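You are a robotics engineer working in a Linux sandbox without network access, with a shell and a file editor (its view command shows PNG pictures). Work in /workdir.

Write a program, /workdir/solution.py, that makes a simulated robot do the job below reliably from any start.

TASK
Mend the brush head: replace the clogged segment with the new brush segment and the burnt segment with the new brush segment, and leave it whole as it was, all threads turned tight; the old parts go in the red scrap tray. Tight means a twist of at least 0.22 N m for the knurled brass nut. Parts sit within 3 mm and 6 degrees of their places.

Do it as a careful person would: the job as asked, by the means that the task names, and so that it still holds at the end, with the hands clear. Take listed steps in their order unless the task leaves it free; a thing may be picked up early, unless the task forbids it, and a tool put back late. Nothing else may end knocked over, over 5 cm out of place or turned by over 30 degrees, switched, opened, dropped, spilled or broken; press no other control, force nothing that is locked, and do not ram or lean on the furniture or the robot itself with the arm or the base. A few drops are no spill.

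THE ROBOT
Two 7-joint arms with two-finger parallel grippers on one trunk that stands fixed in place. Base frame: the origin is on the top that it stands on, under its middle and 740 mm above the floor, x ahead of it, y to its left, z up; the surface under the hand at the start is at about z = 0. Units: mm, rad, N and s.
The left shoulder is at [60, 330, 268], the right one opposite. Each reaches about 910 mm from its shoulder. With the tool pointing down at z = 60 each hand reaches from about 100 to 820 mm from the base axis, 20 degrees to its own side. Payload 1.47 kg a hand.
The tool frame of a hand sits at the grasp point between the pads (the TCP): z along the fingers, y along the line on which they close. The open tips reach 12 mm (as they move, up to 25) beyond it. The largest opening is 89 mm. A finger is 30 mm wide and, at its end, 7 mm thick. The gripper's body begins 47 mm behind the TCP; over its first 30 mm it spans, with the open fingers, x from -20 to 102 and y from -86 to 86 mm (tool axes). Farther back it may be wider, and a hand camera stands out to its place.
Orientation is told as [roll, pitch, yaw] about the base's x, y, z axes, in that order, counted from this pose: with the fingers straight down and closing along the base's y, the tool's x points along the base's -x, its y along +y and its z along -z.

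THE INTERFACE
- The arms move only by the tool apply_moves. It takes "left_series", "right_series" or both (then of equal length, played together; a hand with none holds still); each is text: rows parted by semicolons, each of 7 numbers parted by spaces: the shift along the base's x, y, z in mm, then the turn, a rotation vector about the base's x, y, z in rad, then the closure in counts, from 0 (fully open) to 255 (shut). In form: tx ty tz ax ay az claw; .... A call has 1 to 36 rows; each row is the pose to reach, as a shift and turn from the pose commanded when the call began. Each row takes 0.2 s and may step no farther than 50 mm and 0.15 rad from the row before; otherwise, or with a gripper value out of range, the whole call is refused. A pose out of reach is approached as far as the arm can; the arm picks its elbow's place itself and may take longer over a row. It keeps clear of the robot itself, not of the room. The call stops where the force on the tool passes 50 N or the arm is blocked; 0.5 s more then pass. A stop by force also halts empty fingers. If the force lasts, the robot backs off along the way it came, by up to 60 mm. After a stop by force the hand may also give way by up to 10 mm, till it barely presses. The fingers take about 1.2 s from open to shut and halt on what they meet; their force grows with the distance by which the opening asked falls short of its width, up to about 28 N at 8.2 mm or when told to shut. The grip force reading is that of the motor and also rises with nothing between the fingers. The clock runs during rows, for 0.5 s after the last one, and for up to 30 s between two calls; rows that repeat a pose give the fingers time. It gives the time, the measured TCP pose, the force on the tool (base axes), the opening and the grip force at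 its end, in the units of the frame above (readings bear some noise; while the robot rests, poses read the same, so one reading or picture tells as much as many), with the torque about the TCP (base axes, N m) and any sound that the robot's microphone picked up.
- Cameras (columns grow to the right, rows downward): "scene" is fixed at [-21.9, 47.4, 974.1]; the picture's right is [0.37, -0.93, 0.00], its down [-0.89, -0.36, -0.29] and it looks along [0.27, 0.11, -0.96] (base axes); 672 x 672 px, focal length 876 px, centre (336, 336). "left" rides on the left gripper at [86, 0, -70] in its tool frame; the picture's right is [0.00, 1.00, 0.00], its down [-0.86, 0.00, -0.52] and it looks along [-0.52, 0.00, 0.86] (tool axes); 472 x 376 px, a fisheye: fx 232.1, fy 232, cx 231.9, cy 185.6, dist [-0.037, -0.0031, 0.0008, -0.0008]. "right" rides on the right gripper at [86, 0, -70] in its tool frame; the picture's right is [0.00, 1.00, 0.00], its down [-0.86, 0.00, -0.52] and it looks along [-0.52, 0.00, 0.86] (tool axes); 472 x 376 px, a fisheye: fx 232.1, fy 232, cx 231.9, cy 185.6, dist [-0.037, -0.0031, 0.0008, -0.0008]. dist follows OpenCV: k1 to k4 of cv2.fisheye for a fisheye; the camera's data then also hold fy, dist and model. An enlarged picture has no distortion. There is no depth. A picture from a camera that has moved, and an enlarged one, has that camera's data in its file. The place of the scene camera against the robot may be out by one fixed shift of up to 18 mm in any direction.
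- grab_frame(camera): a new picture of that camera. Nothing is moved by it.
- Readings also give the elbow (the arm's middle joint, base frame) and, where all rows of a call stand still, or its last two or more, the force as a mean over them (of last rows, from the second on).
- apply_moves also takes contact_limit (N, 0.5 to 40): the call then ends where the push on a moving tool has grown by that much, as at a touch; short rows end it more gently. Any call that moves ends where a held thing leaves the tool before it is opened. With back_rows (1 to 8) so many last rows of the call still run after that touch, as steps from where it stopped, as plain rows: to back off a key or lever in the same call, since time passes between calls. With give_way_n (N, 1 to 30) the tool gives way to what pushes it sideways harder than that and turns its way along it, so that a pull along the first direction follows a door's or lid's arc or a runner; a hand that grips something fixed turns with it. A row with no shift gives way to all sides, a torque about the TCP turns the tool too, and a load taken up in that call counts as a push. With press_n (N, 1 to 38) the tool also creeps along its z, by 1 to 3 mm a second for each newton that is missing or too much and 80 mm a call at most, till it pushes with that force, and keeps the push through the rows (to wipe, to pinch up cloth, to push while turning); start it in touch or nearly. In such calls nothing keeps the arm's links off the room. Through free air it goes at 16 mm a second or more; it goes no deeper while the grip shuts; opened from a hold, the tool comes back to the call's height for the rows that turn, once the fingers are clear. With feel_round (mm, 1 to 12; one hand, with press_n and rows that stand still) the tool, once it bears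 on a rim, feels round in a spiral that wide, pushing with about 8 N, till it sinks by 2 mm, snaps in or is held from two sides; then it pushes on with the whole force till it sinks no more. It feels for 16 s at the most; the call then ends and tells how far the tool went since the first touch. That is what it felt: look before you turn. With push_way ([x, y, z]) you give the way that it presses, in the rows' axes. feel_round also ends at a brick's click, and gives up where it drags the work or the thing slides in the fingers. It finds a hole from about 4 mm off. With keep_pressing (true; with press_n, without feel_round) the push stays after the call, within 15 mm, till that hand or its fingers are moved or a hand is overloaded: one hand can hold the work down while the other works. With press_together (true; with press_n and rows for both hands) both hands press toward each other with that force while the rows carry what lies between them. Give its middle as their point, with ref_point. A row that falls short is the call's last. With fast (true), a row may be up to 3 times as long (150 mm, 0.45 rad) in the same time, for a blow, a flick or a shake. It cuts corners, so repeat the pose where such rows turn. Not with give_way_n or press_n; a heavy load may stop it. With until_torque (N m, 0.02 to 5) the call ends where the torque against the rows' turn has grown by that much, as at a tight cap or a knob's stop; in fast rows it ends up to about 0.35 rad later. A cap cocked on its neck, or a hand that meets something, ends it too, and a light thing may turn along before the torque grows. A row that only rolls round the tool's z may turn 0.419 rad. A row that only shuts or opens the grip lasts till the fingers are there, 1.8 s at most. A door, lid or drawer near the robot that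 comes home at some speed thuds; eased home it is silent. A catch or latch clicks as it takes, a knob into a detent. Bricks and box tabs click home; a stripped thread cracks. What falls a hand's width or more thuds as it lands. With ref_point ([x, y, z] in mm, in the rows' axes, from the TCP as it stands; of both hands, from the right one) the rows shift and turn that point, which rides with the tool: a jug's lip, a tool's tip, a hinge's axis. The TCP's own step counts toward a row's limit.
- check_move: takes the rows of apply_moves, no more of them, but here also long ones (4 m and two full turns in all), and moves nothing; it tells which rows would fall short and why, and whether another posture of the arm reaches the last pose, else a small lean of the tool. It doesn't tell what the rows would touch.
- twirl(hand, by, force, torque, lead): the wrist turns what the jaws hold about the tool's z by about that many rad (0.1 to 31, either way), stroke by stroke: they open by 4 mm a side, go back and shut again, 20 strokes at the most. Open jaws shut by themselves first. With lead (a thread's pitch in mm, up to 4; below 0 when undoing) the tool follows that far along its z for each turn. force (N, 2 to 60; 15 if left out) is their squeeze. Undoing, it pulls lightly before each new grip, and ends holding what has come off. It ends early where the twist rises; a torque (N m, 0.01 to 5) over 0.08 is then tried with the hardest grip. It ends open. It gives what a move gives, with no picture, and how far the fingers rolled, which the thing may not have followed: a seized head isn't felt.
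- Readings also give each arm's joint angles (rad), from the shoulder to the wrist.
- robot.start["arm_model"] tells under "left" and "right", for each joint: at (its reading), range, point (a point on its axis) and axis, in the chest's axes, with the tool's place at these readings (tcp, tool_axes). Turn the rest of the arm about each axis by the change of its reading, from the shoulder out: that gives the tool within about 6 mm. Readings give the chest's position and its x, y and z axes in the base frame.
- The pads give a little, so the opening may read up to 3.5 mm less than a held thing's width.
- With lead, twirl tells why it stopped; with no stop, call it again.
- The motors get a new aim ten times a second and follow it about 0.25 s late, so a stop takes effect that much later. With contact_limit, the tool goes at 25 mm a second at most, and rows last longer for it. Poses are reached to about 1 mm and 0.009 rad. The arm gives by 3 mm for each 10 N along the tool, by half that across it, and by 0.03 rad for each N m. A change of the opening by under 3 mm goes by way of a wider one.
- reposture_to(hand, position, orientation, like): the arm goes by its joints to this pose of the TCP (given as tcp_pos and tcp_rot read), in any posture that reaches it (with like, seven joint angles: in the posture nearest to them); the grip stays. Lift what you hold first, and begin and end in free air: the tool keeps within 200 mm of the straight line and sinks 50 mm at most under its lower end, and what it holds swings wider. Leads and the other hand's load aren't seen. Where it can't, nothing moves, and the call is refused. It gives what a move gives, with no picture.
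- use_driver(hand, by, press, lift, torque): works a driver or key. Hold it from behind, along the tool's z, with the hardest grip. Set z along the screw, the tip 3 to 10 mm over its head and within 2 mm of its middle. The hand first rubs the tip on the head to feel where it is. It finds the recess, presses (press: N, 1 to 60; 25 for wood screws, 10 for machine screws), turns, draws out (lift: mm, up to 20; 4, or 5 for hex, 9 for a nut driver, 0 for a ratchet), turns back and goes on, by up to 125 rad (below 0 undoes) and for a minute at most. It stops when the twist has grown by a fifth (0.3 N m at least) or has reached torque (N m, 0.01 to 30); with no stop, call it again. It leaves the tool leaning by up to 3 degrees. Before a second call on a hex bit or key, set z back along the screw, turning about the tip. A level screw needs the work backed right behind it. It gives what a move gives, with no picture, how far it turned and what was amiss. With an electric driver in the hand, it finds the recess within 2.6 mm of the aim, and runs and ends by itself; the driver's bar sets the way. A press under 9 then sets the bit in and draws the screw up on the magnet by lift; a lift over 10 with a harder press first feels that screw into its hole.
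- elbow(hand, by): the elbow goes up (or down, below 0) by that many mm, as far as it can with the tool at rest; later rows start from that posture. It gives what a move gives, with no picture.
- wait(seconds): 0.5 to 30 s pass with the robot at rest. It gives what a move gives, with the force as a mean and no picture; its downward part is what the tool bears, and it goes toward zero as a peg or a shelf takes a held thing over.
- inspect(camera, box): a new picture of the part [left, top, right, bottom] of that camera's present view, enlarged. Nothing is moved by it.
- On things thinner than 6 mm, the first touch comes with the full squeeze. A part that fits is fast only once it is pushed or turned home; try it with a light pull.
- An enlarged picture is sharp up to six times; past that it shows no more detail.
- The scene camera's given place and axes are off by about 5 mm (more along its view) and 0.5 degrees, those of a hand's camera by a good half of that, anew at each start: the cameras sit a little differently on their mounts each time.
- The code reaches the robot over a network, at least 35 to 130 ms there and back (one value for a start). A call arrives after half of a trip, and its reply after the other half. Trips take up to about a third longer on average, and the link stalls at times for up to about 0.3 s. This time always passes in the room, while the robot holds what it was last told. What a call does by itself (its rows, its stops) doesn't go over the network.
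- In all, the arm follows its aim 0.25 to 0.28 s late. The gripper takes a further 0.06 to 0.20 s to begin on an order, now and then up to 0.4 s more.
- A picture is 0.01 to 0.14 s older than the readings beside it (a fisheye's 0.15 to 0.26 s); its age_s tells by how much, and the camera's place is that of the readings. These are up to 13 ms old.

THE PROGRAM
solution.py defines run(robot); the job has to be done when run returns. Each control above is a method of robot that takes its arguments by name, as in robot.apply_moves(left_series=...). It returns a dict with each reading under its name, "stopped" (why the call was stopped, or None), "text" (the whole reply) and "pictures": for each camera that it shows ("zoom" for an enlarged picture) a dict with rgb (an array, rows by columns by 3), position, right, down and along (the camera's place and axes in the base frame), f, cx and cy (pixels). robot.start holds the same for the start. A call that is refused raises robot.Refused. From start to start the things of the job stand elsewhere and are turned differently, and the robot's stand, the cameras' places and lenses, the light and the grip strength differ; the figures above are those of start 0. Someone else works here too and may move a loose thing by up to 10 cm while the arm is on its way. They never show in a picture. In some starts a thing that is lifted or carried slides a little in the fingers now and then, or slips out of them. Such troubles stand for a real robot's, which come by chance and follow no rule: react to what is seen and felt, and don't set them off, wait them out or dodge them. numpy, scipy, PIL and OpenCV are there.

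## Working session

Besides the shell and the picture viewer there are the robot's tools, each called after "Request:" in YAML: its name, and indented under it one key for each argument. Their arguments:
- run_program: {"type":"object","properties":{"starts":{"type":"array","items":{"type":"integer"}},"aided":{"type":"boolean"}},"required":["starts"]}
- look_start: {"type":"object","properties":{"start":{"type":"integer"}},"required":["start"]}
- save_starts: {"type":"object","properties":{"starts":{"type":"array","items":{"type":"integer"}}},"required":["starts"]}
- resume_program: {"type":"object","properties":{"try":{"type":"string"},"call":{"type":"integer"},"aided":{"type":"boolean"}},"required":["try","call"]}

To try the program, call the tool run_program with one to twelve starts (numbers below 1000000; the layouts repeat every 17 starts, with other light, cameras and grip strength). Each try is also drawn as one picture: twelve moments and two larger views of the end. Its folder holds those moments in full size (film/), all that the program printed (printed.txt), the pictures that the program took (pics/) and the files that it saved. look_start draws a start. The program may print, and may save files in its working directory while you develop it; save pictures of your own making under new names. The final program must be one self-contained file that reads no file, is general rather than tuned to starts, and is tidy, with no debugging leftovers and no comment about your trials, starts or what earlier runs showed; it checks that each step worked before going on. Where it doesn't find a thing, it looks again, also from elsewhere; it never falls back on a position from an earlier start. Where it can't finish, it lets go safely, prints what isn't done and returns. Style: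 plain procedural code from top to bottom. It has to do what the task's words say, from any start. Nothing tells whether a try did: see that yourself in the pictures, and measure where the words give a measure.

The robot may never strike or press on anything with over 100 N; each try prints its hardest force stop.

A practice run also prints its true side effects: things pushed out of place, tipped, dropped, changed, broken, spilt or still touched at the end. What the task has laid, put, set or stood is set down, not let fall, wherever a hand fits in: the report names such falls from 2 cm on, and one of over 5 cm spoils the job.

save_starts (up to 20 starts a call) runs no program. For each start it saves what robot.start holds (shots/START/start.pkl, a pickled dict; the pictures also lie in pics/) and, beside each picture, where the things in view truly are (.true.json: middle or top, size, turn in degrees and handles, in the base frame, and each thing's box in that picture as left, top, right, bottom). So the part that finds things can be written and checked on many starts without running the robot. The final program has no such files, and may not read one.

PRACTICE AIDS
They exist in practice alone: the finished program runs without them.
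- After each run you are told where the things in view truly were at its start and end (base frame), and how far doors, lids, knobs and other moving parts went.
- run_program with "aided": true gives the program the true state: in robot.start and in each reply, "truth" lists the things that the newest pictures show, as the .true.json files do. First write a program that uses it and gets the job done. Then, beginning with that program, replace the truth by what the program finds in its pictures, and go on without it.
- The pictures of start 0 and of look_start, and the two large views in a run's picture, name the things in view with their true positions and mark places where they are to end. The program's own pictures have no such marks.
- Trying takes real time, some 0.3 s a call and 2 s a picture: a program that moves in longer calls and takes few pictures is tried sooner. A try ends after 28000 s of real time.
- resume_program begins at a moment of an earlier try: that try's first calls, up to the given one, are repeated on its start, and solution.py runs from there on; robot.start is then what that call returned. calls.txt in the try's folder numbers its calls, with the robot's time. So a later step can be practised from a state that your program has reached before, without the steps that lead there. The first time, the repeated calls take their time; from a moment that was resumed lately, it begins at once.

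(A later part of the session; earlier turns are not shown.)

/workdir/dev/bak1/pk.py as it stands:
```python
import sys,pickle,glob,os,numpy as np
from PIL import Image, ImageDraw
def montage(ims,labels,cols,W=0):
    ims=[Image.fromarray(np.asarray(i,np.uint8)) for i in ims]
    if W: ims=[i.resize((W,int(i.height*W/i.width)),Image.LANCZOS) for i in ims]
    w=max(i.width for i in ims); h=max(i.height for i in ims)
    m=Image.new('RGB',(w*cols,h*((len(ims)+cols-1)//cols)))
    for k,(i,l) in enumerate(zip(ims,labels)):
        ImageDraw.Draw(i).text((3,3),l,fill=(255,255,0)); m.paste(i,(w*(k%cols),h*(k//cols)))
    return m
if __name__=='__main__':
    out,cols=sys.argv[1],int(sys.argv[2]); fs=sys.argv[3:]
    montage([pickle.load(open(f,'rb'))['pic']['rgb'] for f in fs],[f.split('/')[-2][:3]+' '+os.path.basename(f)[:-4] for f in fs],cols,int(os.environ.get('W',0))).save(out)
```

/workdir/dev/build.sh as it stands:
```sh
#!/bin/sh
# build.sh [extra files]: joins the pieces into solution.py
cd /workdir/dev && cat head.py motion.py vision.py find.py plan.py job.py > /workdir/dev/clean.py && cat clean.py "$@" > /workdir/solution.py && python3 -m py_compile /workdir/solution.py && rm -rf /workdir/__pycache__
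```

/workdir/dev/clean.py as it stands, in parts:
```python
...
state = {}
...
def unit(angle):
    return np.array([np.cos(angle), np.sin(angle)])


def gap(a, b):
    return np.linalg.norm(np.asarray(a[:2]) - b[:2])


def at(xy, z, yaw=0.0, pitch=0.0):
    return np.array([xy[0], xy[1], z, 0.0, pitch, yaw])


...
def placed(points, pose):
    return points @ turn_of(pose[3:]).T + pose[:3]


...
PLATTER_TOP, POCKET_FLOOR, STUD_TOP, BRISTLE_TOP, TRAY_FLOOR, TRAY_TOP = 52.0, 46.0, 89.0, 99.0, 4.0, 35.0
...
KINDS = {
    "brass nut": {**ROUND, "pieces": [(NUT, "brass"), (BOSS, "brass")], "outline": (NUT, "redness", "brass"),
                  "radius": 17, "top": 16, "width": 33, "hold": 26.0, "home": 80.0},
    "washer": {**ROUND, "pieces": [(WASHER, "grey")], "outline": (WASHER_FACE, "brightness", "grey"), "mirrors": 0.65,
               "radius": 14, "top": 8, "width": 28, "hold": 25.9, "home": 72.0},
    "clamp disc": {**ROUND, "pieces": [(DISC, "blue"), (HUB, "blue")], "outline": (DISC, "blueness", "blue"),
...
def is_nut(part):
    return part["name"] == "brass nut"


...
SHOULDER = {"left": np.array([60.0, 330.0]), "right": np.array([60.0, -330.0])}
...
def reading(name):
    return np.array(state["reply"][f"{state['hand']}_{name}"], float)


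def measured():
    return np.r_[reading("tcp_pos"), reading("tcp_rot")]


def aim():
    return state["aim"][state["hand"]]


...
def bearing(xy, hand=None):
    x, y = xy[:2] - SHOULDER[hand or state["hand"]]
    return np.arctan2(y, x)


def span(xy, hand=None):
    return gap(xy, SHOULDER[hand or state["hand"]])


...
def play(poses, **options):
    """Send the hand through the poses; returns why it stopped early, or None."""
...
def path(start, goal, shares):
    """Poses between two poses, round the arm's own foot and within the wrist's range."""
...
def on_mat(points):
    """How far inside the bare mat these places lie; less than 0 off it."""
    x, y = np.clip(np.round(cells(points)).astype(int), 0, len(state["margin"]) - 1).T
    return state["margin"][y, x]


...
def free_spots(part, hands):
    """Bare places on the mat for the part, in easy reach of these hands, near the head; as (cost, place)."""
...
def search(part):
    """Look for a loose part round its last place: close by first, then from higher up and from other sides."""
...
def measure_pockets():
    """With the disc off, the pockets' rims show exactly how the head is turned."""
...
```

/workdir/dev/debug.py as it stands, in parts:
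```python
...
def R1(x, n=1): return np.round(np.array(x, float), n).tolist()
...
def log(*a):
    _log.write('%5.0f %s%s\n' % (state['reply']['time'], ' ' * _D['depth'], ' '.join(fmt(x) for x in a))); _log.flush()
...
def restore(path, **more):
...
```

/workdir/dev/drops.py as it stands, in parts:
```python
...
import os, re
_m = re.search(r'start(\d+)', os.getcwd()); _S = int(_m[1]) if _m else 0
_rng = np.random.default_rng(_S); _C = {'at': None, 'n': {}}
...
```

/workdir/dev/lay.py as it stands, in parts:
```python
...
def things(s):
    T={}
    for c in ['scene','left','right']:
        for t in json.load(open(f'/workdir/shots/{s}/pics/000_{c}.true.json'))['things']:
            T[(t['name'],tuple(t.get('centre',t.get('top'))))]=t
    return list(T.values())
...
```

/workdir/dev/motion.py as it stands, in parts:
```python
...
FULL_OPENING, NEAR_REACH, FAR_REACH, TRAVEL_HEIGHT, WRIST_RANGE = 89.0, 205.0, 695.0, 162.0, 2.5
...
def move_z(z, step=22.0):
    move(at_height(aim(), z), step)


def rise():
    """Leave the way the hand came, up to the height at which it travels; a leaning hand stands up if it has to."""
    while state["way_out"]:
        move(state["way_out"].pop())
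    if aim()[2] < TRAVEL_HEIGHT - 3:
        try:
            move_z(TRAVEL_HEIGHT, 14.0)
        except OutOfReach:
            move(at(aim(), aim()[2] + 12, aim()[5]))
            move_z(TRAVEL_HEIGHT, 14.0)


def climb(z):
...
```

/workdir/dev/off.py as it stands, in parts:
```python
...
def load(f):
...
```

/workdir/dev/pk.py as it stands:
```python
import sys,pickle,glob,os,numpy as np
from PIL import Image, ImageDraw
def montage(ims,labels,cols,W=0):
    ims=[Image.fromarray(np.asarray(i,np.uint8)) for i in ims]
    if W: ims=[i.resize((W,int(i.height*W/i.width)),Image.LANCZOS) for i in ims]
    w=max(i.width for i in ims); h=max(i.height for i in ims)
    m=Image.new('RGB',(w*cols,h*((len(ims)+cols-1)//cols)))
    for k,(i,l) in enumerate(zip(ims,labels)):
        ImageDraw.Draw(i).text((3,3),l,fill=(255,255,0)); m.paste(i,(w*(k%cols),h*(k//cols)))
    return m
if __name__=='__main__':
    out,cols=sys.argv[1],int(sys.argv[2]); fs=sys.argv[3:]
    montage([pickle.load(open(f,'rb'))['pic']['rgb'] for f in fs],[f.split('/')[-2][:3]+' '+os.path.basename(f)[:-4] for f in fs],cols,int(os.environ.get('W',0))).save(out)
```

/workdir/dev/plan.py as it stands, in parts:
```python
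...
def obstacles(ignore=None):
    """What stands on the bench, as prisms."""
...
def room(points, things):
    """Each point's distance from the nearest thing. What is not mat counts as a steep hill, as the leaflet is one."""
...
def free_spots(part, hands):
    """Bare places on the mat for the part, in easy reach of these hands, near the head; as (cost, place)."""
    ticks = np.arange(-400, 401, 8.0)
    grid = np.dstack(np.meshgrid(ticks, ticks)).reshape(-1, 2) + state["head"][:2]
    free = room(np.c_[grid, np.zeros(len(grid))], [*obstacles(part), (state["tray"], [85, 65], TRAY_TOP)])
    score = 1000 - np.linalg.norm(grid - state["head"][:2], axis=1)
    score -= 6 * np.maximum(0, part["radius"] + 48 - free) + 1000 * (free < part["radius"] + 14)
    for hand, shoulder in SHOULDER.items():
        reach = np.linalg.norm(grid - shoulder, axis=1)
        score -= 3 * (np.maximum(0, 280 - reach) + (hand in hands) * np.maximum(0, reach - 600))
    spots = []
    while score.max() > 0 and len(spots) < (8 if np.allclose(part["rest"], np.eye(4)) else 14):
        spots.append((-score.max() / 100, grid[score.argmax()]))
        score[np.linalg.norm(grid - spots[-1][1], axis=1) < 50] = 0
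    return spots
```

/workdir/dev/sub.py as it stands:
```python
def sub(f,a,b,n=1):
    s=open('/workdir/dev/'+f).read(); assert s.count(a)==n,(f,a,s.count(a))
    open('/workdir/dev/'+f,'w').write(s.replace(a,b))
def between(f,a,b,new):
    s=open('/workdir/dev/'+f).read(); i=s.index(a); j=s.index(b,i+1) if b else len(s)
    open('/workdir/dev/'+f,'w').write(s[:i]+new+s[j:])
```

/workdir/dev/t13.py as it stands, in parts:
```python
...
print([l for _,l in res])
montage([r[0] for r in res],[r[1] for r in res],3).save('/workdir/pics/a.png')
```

```bash
cd /workdir/dev; cat > expc.py <<'EOF'

def mend(to_do):
    P = restore('059_start120/s060'); state['held'] = None
    state['hand'] = 'right'; rb = state['robot']
    print(R1(measured(), 2), reading('joint angles'), state['reply']['right_elbow'])
    top = np.r_[SHOULDER['right'] + unit(bearing(aim())) * 300, 170, 0, 0, aim()[5]]
    for pose in path(aim(), top, np.linspace(0, 1, 19)[1:]):
        r = play([pose])
        print(R1(measured()), reading('joint angles'), state['reply']['right_elbow'], r)
        if r: break
    r = rb.grab_frame(camera='scene')
    state['reply'] = rb.elbow(hand='right', by=200)
    print(R1(measured()), reading('joint angles'), state['reply']['right_elbow'])
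def stand_back(): pass
EOF
./build.sh debug.py expc.py
```

```text
(no output)
```

Request:
resume_program:
  try: "059_start120"
  call: 587

```text
start 120: the program ran to its end; ended at 1180 s after 22 calls; force stops 0; side effects: none; picture: runs/061_start120/film.png
truly, at the start (base frame, mm): brush segment middle [264.0, -57.0, 26.0], turned 119.0 degrees; brush segment middle [450.0, 73.0, 72.0], turned -75.0 degrees; brush segment middle [493.0, 115.0, 72.0], turned -15.0 degrees; brush segment middle [477.0, 173.0, 72.0], turned 45.0 degrees; brush segment middle [185.0, 113.0, 26.0], turned 55.0 degrees; brush segment middle [377.0, 146.0, 72.0], turned 165.0 degrees; clamp disc middle [435.0, 131.0, 63.0], turned -135.0 degrees; steel washer middle [435.0, 131.0, 76.0], turned -135.0 degrees; knurled brass nut middle [435.0, 131.0, 88.0], turned -135.0 degrees; clogged segment middle [393.0, 88.0, 72.0], turned -135.0 degrees; burnt segment middle [419.0, 189.0, 72.0], turned 105.0 degrees; red scrap tray top [548.0, 236.0, 4.0], turned -25.0 degrees; leaflet middle [582.0, -66.0, 133.0], turned -136.0 degrees; scrap tray middle [548.0, 236.0, 18.0], turned -25.0 degrees; thread paste tin middle [293.0, -392.0, 35.0], turned -140.0 degrees
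truly, at the end (base frame, mm): brush segment middle [392.0, 88.0, 72.0], turned -135.0 degrees; brush segment middle [450.0, 73.0, 72.0], turned -75.0 degrees; brush segment middle [493.0, 115.0, 72.0], turned -15.0 degrees; brush segment middle [477.0, 173.0, 72.0], turned 45.0 degrees; brush segment middle [419.0, 188.0, 72.0], turned 105.0 degrees; brush segment middle [377.0, 146.0, 72.0], turned 165.0 degrees; clamp disc middle [435.0, 131.0, 63.0], turned -103.0 degrees; steel washer middle [434.0, 131.0, 76.0], turned -146.0 degrees; knurled brass nut middle [374.0, 166.0, 15.0], turned 35.0 degrees; clogged segment middle [587.0, 216.0, 30.0], turned 156.0 degrees; burnt segment middle [517.0, 247.0, 30.0], turned -114.0 degrees; red scrap tray top [548.0, 236.0, 4.0], turned -25.0 degrees; thread paste tin middle [293.0, -392.0, 35.0], turned -140.0 degrees; leaflet middle [582.0, -66.0, 133.0], turned -136.0 degrees
[328.0, 298.3, 169.6, -0.0, 0.0, -0.68] [ 0.752  1.059  0.99   0.894 -0.815  1.506 -0.998] [229.6, -113.9, 385.5]
[320.6, 278.6, 170.4, 0.0, 0.0, -0.7] [ 0.625  0.991  1.058  1.105 -0.827  1.447 -0.935] [241.1, -142.3, 405.9] None
[310.7, 259.2, 169.4, 0.0, 0.0, -0.7] [ 0.531  0.93   1.089  1.267 -0.808  1.393 -0.897] [251.7, -163.6, 423.3] None
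[303.3, 239.2, 169.8, 0.0, 0.0, -0.7] [ 0.445  0.874  1.121  1.4   -0.789  1.347 -0.871] [256.4, -181.6, 436.7] None
[294.4, 219.2, 169.6, 0.0, 0.0, -0.7] [ 0.363  0.82   1.157  1.525 -0.768  1.304 -0.852] [258.1, -202.4, 454.5] None
[286.5, 200.8, 169.9, 0.0, 0.0, -0.7] [ 0.276  0.787  1.215  1.632 -0.768  1.274 -0.827] [258.3, -222.4, 463.2] None
[277.8, 180.9, 169.2, 0.0, 0.0, -0.7] [ 0.195  0.74   1.258  1.735 -0.747  1.239 -0.815] [254.8, -237.6, 469.7] None
[270.1, 161.6, 169.5, 0.0, 0.0, -0.7] [ 0.108  0.695  1.311  1.831 -0.726  1.203 -0.81 ] [249.7, -259.9, 483.9] None
[260.8, 141.3, 170.3, 0.0, 0.0, -0.7] [ 0.01   0.649  1.375  1.929 -0.702  1.169 -0.806] [244.5, -276.3, 495.7] None
[253.1, 122.7, 170.1, 0.0, 0.0, -0.7] [-0.087  0.613  1.445  2.012 -0.681  1.141 -0.808] [236.1, -291.3, 503.9] None
[244.5, 103.0, 170.0, 0.0, 0.0, -0.7] [-0.201  0.599  1.538  2.096 -0.677  1.124 -0.798] [233.9, -311.3, 511.4] None
[237.1, 82.6, 169.8, 0.0, 0.0, -0.7] [-0.321  0.588  1.639  2.178 -0.668  1.11  -0.792] [228.8, -333.1, 514.4] None
[228.1, 62.9, 170.1, 0.0, 0.0, -0.7] [-0.44   0.6    1.745  2.255 -0.672  1.105 -0.78 ] [221.8, -347.7, 513.0] None
[220.6, 43.9, 170.3, 0.0, 0.0, -0.7] [-0.543  0.628  1.84   2.323 -0.684  1.112 -0.761] [223.0, -371.6, 511.7] None
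[211.9, 24.4, 170.3, 0.0, 0.0, -0.7] [-0.637  0.67   1.929  2.393 -0.7    1.127 -0.738] [226.0, -389.9, 509.6] None
[203.1, 4.8, 170.0, 0.0, 0.0, -0.7] [-0.721  0.723  2.007  2.461 -0.719  1.148 -0.716] [225.3, -412.2, 500.9] None
[195.6, -14.8, 170.6, 0.0, 0.0, -0.7] [-0.798  0.782  2.077  2.522 -0.731  1.178 -0.696] [225.5, -431.6, 493.2] None
[187.8, -33.9, 170.6, 0.0, 0.0, -0.7] [-0.864  0.843  2.138  2.583 -0.74   1.208 -0.679] [224.1, -454.7, 482.4] None
[183.9, -44.7, 173.1, 0.0, 0.0, -0.7] [-0.937  0.843  2.201  2.616 -0.702  1.206 -0.702] [213.3, -464.0, 489.0] stopped in row 1 (right hand): the arm was blocked (forearm on something outside); the commanded pose is now the measured one
[184.0, -44.6, 172.9, 0.0, 0.0, -0.7] [-1.859  0.49   3.023  2.663 -0.066  0.963 -1.241] [41.1, -420.3, 553.5]
sim time 1180
```

```bash
cd /workdir/dev; python3 - <<'EOF'
from sub import *
sub('motion.py', '''def rise():
''', '''def elbow_out():
    """How far the elbow has wandered to the side of the arm's line."""
    side = unit(bearing(placed(np.array([0, 0, 250]), aim())) + np.pi / 2)
    return abs((reading("elbow")[:2] - SHOULDER[state["hand"]]) @ side)


def rise():
''')
sub('motion.py', '''            move_z(TRAVEL_HEIGHT, 14.0)


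def climb''', '''            move_z(TRAVEL_HEIGHT, 14.0)
    if elbow_out() > 90:
        state["reply"] = state["robot"].elbow(hand=state["hand"], by=200)


def climb''')
sub('plan.py', '''    free = room(np.c_[grid, np.zeros(len(grid))], [*obstacles(part), (state["tray"], [85, 65], TRAY_TOP)])
    score = 1000 - np.linalg.norm(grid - state["head"][:2], axis=1)
    score -= 6 * np.maximum(0, part["radius"] + 48 - free) + 1000 * (free < part["radius"] + 14)
''', '''    points, things = np.c_[grid, np.zeros(len(grid))], [(state["tray"], [85, 65], TRAY_TOP), *obstacles(part)]
    free = room(points, things)
    score = 1000 - np.linalg.norm(grid - state["head"][:2], axis=1)
    score -= 6 * np.maximum(0, part["radius"] + 48 - free) + 1000 * (free < part["radius"] + 14)
    if is_nut(part):
        # It rolls easily, so it is kept well away from the tray, the head and the mat's edge.
        score -= 2.5 * np.maximum(0, 150 - room(points, things[:2]))
''')
s=open('debug.py').read()
s+='''
_eo = elbow_out
def elbow_out():
    v = _eo()
    if v > 50: log('ELBOW', float(v), aim(), R1(state['reply'][state['hand'] + '_elbow'], 0))
    return v
'''
open('debug.py','w').write(s)
EOF
./build.sh debug.py drops.py; cat t13.py | head -30; cat base.py | head -30
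```

```text
exec(open('/workdir/dev/off.py').read())
import os
exec(open(os.environ['X']).read()) if 'X' in os.environ else None
from multiprocessing import Pool
NAME=os.environ.get('NAME','brass nut'); FL=os.environ.get('FL','0')
def one(run):
    f=sorted(glob.glob(R+run+'/s*measure_pockets.pkl'))[0]; d=pickle.load(open(f,'rb')); state.update(d['state'])
    for q in state['parts']: q.update(KINDS[q['name']])
    part=next(q for q in state['parts'] if q['name']==NAME); part.update(place='bench',fallen=True,spoilt=[])
    S=1.3; im=np.zeros((520,520,3),np.uint8); c=state['head'][:2]
    px=lambda p:tuple(int(v) for v in (260-(p[1]-c[1])*S,260-(p[0]-c[0])*S))
    ys,xs=np.mgrid[:520,:520]; im[:]=np.where(on_mat(np.c_[c[0]-(ys.ravel()-260)/S,c[1]-(xs.ravel()-260)/S]).reshape(520,520,1)>0,[20,50,20],[90,90,90])
    things=obstacles(part)
    for m,s,t in things:
        if len(s)==1: cv2.circle(im,px(m),int(s[0]*S),(200,200,200),1)
        else: cv2.polylines(im,[np.array([px(p) for p in placed(np.array([[s[0],s[1],0],[s[0],-s[1],0],[-s[0],-s[1],0],[-s[0],s[1],0]]),m)])],True,(200,200,200))
    n=[0,0,0]
    for r in (78,90,100,110,122,140):
        for a in np.arange(24)*np.pi/12:
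            xy=c+r*unit(a)
            if room(np.r_[xy,0][None],things[2:])[0]<part['radius']*0.8: continue
            part['pose']=at(xy,0) if FL=='0' else np.r_[xy,16,np.pi,0,0]
            least=part['width']+7
            ok=lambda pose:any(NEAR_REACH<span(pose,h)<FAR_REACH for h in SHOULDER)
            best=max([clearance(p,least,things) for p in (holding_at(part,part['pose'],g) for _,g in grips(part)) if ok(p)]+[-99])
            k=0
            if best<0.5:
                direction=outward(xy)
                k=1 if any(ok(s) and clearance(s,50,things)>-3 for _,s,_ in pinches(part,direction,50)) else 2
            n[k]+=1; cv2.circle(im,px(xy),5,[(0,255,0),(255,255,0),(255,0,0)][k],-1)
import numpy as np, pickle, cv2
from scipy.spatial.transform import Rotation as Rot
S = {}
BASE={'left':np.array([60.,330.]),'right':np.array([60.,-330.])}
def wrap(a): return (a+np.pi)%(2*np.pi)-np.pi
def note(r):
    S['r'] = r
    return r
def pose(h):
    r = S['r']
    return np.array(r[h+'_tcp_pos'], float), Rot.from_euler('xyz',r[h+'_tcp_rot'])
def az(h,p): return np.arctan2(p[1]-BASE[h][1],p[0]-BASE[h][0])
def rel(h,p,yaw): return wrap(yaw-az(h,p)+np.pi)
def sync(h): S['cmd'][h]=pose(h)
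def rows(robot,h,L,**kw):
    t=';'.join(' '.join('%.4f'%x for x in l)+' %d'%S['claw'][h] for l in L)
    r=note(robot.apply_moves(**{h+'_series':t},**kw))
    p0,q0=S['cmd'][h]
    S['cmd'][h]=(p0+L[-1][:3],Rot.from_rotvec(L[-1][3:])*q0)
    if r['stopped'] or 'press_n' in kw or 'give_way_n' in kw:
        d=L[-1][:3]
        if 'contact_limit' in kw and np.linalg.norm(d)>0:
            S['cmd'][h]=(p0+d*np.dot(pose(h)[0]-p0,d)/np.dot(d,d),q0)
        else: sync(h)
    return r
def go(robot, h, p, yaw=None, step=25, rstep=0.075, hold=0, **kw):
    p=np.array(p,float)
    p0, q0 = S['cmd'][h]
    y0=q0.as_euler('xyz')[2]
    if yaw is None: yaw=y0
```

```bash
cd /workdir/dev; cat off.py | head -20; cat > t16.py <<'EOF'
exec(open('/workdir/dev/off.py').read())
import re
seen={}
for f in sorted(glob.glob(R+'0[2-5]*/s*measure_pockets.pkl'))[::-1]:
    k=int(re.search(r'start(\d+)',f)[1])%17
    if k not in seen:
        d=pickle.load(open(f,'rb'))
        if 'state' in d: seen[k]=d
ims=[]
for k in sorted(seen):
    state.update(seen[k]['state'])
    for q in state['parts']: q.update(KINDS[q['name']])
    old=[q['pose'].copy() for q in state['clamp']]
    for q in state['clamp']: q.update(place='head',pose=at(state['head'],q['home']),rest=np.eye(4))
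    S=0.3; im=np.zeros((280,280,3),np.uint8); c=np.array([300.,0])
    px=lambda p:tuple(int(v) for v in (140-(p[1]-c[1])*S,140-(p[0]-c[0])*S))
    ys,xs=np.mgrid[:280,:280]; im[:]=np.where(on_mat(np.c_[c[0]-(ys.ravel()-140)/S,c[1]-(xs.ravel()-140)/S]).reshape(280,280,1)>0,[20,50,20],[90,90,90])
    for q in state['clamp']:
        sp=free_spots(q,(state['main'],state['main'])); q.update(place='bench',pose=at(sp[0][1],0))
    for m,s,t in obstacles():
        if len(s)==1: cv2.circle(im,px(m),int(s[0]*S),(200,200,200),1)
        else: cv2.polylines(im,[np.array([px(p) for p in placed(np.array([[s[0],s[1],0],[s[0],-s[1],0],[-s[0],-s[1],0],[-s[0],s[1],0]]),m)])],True,(200,200,200))
    for sh in SHOULDER.values(): cv2.circle(im,px(sh),20,(255,255,255),-1)
    n=state['clamp'][0]['pose']; cv2.circle(im,px(n),4,(255,220,0),-1); cv2.circle(im,px(old[0]),3,(255,0,0),-1)
    cv2.putText(im,'%d %s'%(k,state['main']),(3,12),0,0.45,(255,255,0)); ims.append(im)
    print(k,state['main'],n[:2].round(),'r %.0f'%gap(n,state['head']),'span %.0f %.0f'%(span(n,'left'),span(n,'right')),'mat %.0f'%on_mat(n[:2]))
while len(ims)%5: ims.append(ims[0]*0)
from PIL import Image
Image.fromarray(np.vstack([np.hstack(ims[i:i+5]) for i in range(0,len(ims),5)])).save('/workdir/pics/a.png')
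EOF
python3 t16.py
```

```text
import sys,glob,pickle,time
sys.path.insert(0,'/workdir/dev')
from pk import montage
exec(open('/workdir/dev/clean.py').read())
state.update(empty=[],way_out=[],mount={'left':np.zeros(6),'right':np.zeros(6)},parts=[],held=None)
np.set_printoptions(precision=2,suppress=True,linewidth=160)
R='/workdir/runs/'
def load(f):
    d=pickle.load(open(f,'rb')); h=d['hand'] if d['pic']['rgb'].shape[0]!=672 else None
    state['reply']={f'{h}_tcp_pos':d['pose'][:3],f'{h}_tcp_rot':d['pose'][3:],f'{h}_opening':d['op']}
    if 'mount' in d: state['mount']=d['mount']
    if d.get('head') is not None: state['head']=d['head']
    import os
    wide=[g for g in sorted(glob.glob(os.path.dirname(f)+'/s*.pkl')) if any(t in g for t in ('survey','scrap','follow'))]
    w=next((e for e in (pickle.load(open(g,'rb')) for g in wide) if e['hand']==d['hand']),d)
    state['gains']={h or 'scene':white_balance(w['pic']['rgb'])}
    p=prepared(d['pic'],h); p.update(tcp=d['pose'],truth=d.get('truth') or [],file=f,op=d['op']); return p
def L(run,n): return load(glob.glob(R+f'{run}/s{n:03d}*')[0])
def tr(p,name): return [t for t in p['truth'] if name in t['name'] and 'centre' in t]
def draw(p,model,pose,S=2,mount=None,found=True):
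0 right [225.  18.] r 235 span 353 385 mat 180
1 left [227.  26.] r 233 span 347 393 mat 184
2 left [236.   3.] r 237 span 371 377 mat 192
3 right [233.  -7.] r 258 span 379 367 mat 192
4 left [343. 319.] r 231 span 284 708 mat 180
5 left [235.   2.] r 237 span 371 376 mat 192
6 left [340. 300.] r 241 span 281 690 mat 176
7 left [340. 299.] r 241 span 282 689 mat 180
8 left [285. 165.] r 176 span 279 544 mat 230
9 right [ 421. -362.] r 239 span 781 362 mat 221
10 left [396. 363.] r 235 span 337 770 mat 186
11 left [242.  -5.] r 235 span 382 372 mat 184
12 right [ 420. -363.] r 239 span 781 362 mat 224
13 left [207.  -8.] r 218 span 369 353 mat 164
14 right [225.  18.] r 235 span 354 385 mat 184
15 right [241.  10.] r 241 span 368 385 mat 190
16 left [235.   3.] r 237 span 371 376 mat 192
```

View /workdir/pics/a.png

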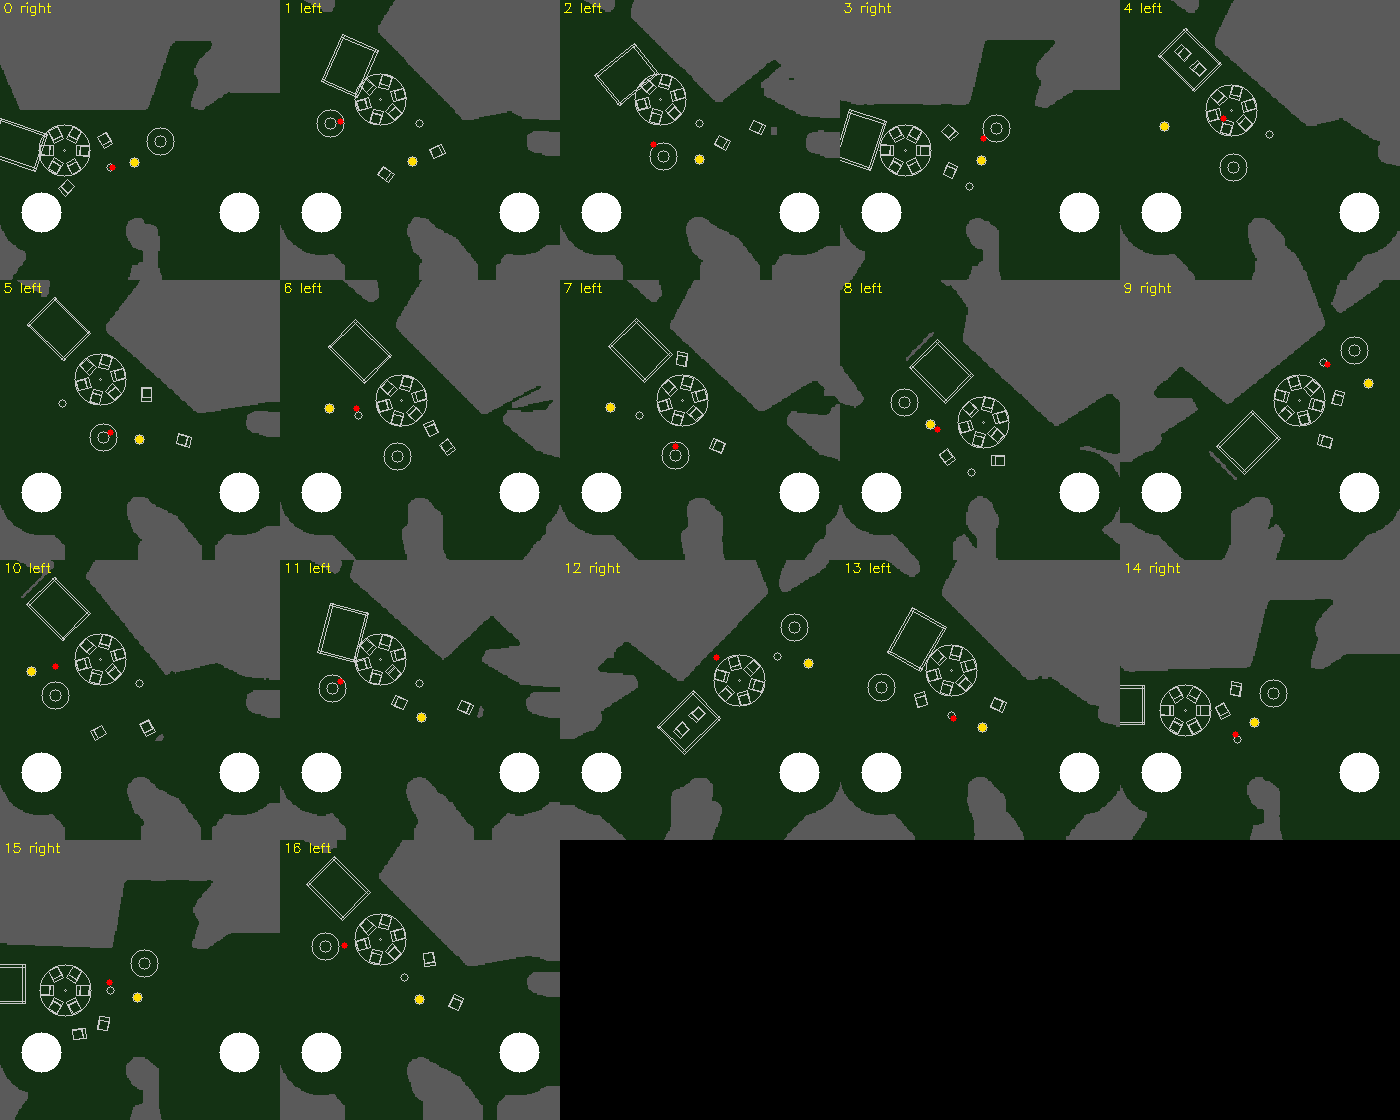

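```bash
cd /workdir/dev; python3 - <<'EOF'
from sub import *
sub('plan.py', '''        # It rolls easily, so it is kept well away from the tray, the head and the mat's edge.
        score -= 2.5 * np.maximum(0, 150 - room(points, things[:2]))
''', '''        # It rolls easily, so it is kept well away from tray, head and the mat's edge, where both hands can get at it.
        score -= 2.5 * np.maximum(0, 150 - room(points, things[:2]))
        hands = SHOULDER
''')
EOF
./build.sh debug.py drops.py; python3 t16.py
```

```text
0 right [225.  18.] r 235 span 353 385 mat 180
1 left [227.  26.] r 233 span 347 393 mat 184
2 left [236.   3.] r 237 span 371 377 mat 192
3 right [233.  -7.] r 258 span 379 367 mat 192
4 left [215. -41.] r 229 span 403 328 mat 176
5 left [235.   2.] r 237 span 371 376 mat 192
6 left [172.  28.] r 195 span 322 375 mat 133
7 left [164.  67.] r 200 span 283 411 mat 134
8 left [285. 165.] r 176 span 279 544 mat 230
9 right [125. -58.] r 251 span 394 279 mat 91
10 left [260.  59.] r 190 span 337 437 mat 142
11 left [242.  -5.] r 235 span 382 372 mat 184
12 right [124. -59.] r 251 span 394 279 mat 93
13 left [207.  -8.] r 218 span 369 353 mat 164
14 right [225.  18.] r 235 span 354 385 mat 184
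15 right [241.  10.] r 241 span 368 385 mat 190
16 left [235.   3.] r 237 span 371 376 mat 192
```

View /workdir/pics/a.png

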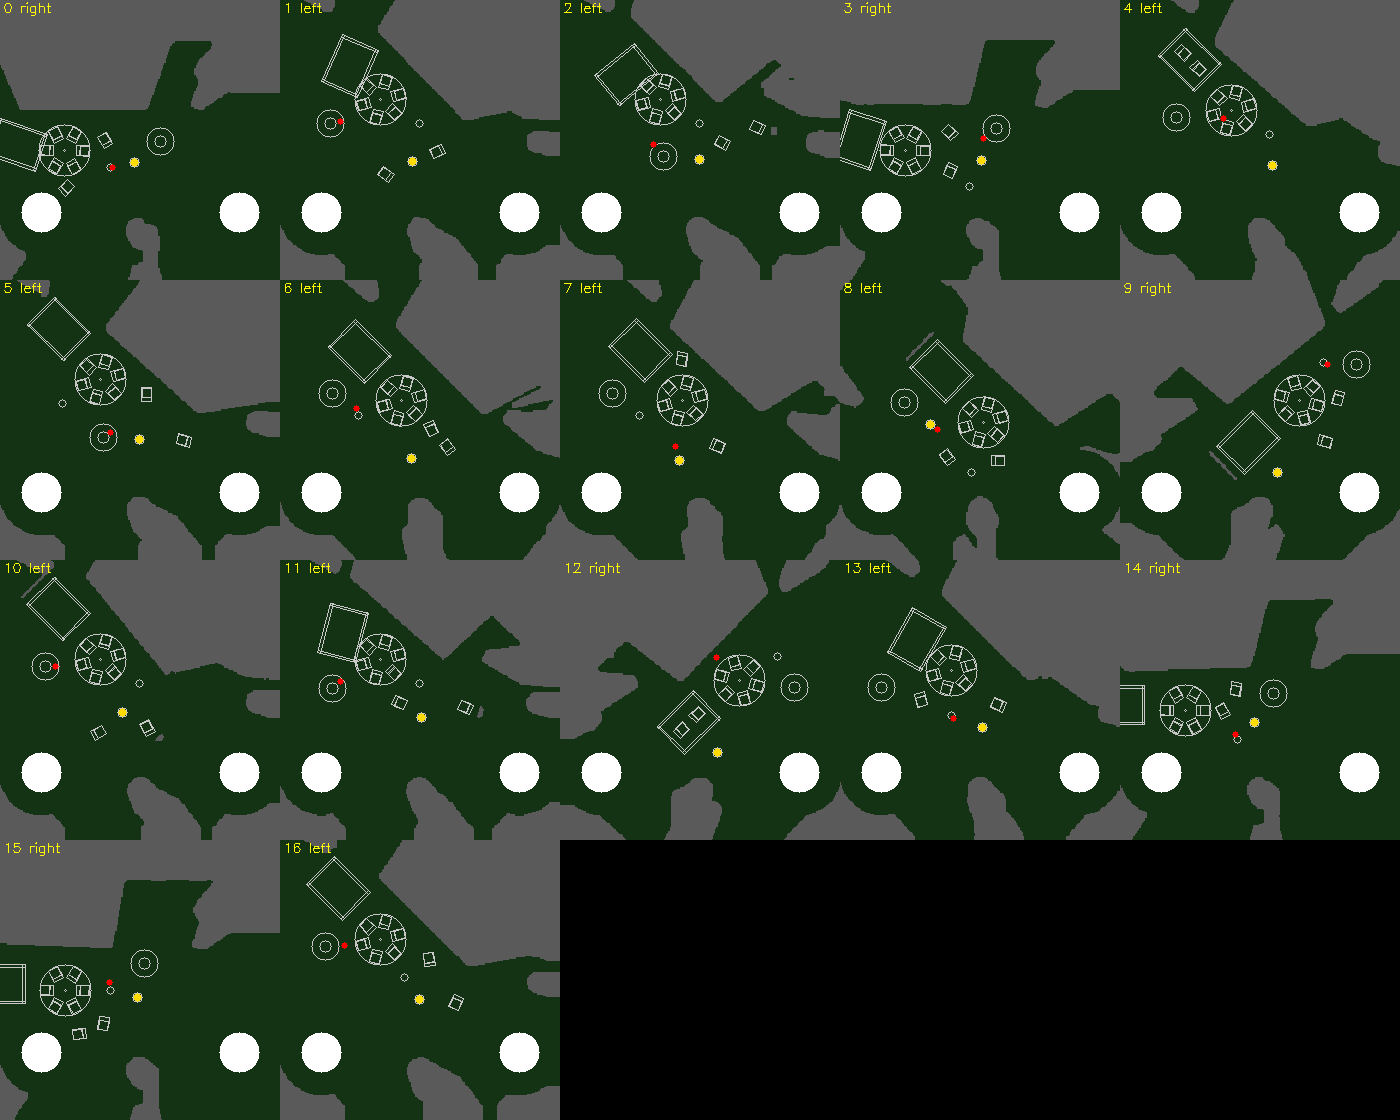

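```bash
cd /workdir/dev; python3 - <<'EOF'
from sub import *
sub('plan.py', '''        # It rolls easily, so it is kept well away from tray, head and the mat's edge, where both hands can get at it.
        score -= 2.5 * np.maximum(0, 150 - room(points, things[:2]))
        hands = SHOULDER
''', '''        # It rolls easily, so it is kept well away from tray, head and the mat's edge, and if it can be near both arms.
        score -= 2.5 * np.maximum(0, 150 - room(points, things[:2]))
''')
sub('plan.py', '''        score -= 3 * (np.maximum(0, 280 - reach) + (hand in hands) * np.maximum(0, reach - 600))
''', '''        score -= 3 * np.maximum(0, 280 - reach) + (3 if hand in hands else is_nut(part)) * np.maximum(0, reach - 600)
''')
EOF
./build.sh debug.py drops.py; python3 t16.py
```

```text
0 right [225.  18.] r 235 span 353 385 mat 180
1 left [227.  26.] r 233 span 347 393 mat 184
2 left [236.   3.] r 237 span 371 377 mat 192
3 right [233.  -7.] r 258 span 379 367 mat 192
4 left [215. -41.] r 229 span 403 328 mat 176
5 left [235.   2.] r 237 span 371 376 mat 192
6 left [172.  28.] r 195 span 322 375 mat 133
7 left [164.  67.] r 200 span 283 411 mat 134
8 left [285. 165.] r 176 span 279 544 mat 230
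9 right [ 341. -362.] r 233 span 747 282 mat 180
10 left [260.  59.] r 190 span 337 437 mat 142
11 left [242.  -5.] r 235 span 382 372 mat 184
12 right [ 340. -363.] r 233 span 747 282 mat 184
13 left [207.  -8.] r 218 span 369 353 mat 164
14 right [225.  18.] r 235 span 354 385 mat 184
15 right [241.  10.] r 241 span 368 385 mat 190
16 left [235.   3.] r 237 span 371 376 mat 192
```

Request:
run_program:
  starts: [121]

```text
start 121: the program ran to its end; ended at 681 s after 376 calls; force stops 0; side effects: none; picture: runs/062_start121/film.png
truly, at the start (base frame, mm): brush segment middle [347.0, -187.0, 26.0], turned -130.0 degrees; brush segment middle [450.0, 73.0, 72.0], turned -75.0 degrees; brush segment middle [493.0, 115.0, 72.0], turned -15.0 degrees; brush segment middle [477.0, 173.0, 72.0], turned 45.0 degrees; brush segment middle [296.0, -70.0, 26.0], turned -127.0 degrees; brush segment middle [377.0, 146.0, 72.0], turned 165.0 degrees; clamp disc middle [435.0, 131.0, 63.0], turned -135.0 degrees; steel washer middle [435.0, 131.0, 76.0], turned -135.0 degrees; knurled brass nut middle [435.0, 131.0, 88.0], turned -135.0 degrees; clogged segment middle [393.0, 88.0, 72.0], turned -135.0 degrees; burnt segment middle [419.0, 189.0, 72.0], turned 105.0 degrees; red scrap tray top [517.0, 247.0, 4.0], turned -49.0 degrees; leaflet middle [636.0, 25.0, 133.0], turned -135.0 degrees; scrap tray middle [517.0, 247.0, 18.0], turned -49.0 degrees; thread paste tin middle [293.0, -392.0, 35.0], turned -140.0 degrees
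truly, at the end (base frame, mm): brush segment middle [419.0, 189.0, 72.0], turned 106.0 degrees; brush segment middle [450.0, 73.0, 72.0], turned -74.0 degrees; brush segment middle [493.0, 115.0, 72.0], turned -14.0 degrees; brush segment middle [477.0, 173.0, 72.0], turned 46.0 degrees; brush segment middle [393.0, 88.0, 72.0], turned -135.0 degrees; brush segment middle [377.0, 146.0, 72.0], turned 166.0 degrees; clamp disc middle [435.0, 131.0, 63.0], turned -116.0 degrees; steel washer middle [435.0, 131.0, 76.0], turned -147.0 degrees; knurled brass nut middle [435.0, 131.0, 88.0], turned 5.0 degrees; clogged segment middle [493.0, 272.0, 30.0], turned -48.0 degrees; burnt segment middle [543.0, 221.0, 30.0], turned -138.0 degrees; red scrap tray top [517.0, 247.0, 4.0], turned -49.0 degrees; leaflet middle [636.0, 25.0, 133.0], turned -135.0 degrees; scrap tray middle [517.0, 247.0, 18.0], turned -49.0 degrees
The nut is tight, with a twist of 0.40 N m.
sim time 681
```

```bash
cd /workdir; grep ELBOW runs/062_start121/log.txt | head; mkdir -p dev/bak6; cp dev/{head,motion,vision,find,plan,job}.py dev/bak6/; cat summ.py | head -40
```

```text
    7   ELBOW 60.27 [377.5 267.9 336.4 | 0.00 0.00 0.00] (-24.00, 408.00, 542.00)
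import json,pickle,sys
for s in range(17):
    st=pickle.load(open(f'shots/{s}/start.pkl','rb'))
    T={}
    for c in ['scene','left','right']:
        for t in json.load(open(f'shots/{s}/pics/000_{c}.true.json'))['things']:
            p=tuple(t.get('centre',t.get('top')))
            T[(t['name'],p)]=t
    print('==',s,'L',st['left_tcp_pos'],st['left_tcp_rot'],'R',st['right_tcp_pos'],'cam',st['pictures']['scene']['position'], st['chest position'])
    out=[]
    n=0
    for (nm,p),t in sorted(T.items()):
        if nm=='brush segment' and p[2]>40: n+=1; continue
        if nm in('steel washer','red scrap tray'): continue
        out.append(f"{nm.split()[0]}{[int(x) for x in p]}@{t['yaw']:.0f}"+(f"{[int(x) for x in t['size']]}" if s<3 or nm.split()[0] in ('brush','clamp') else ''))
    print('  ',n,' '.join(out))
```

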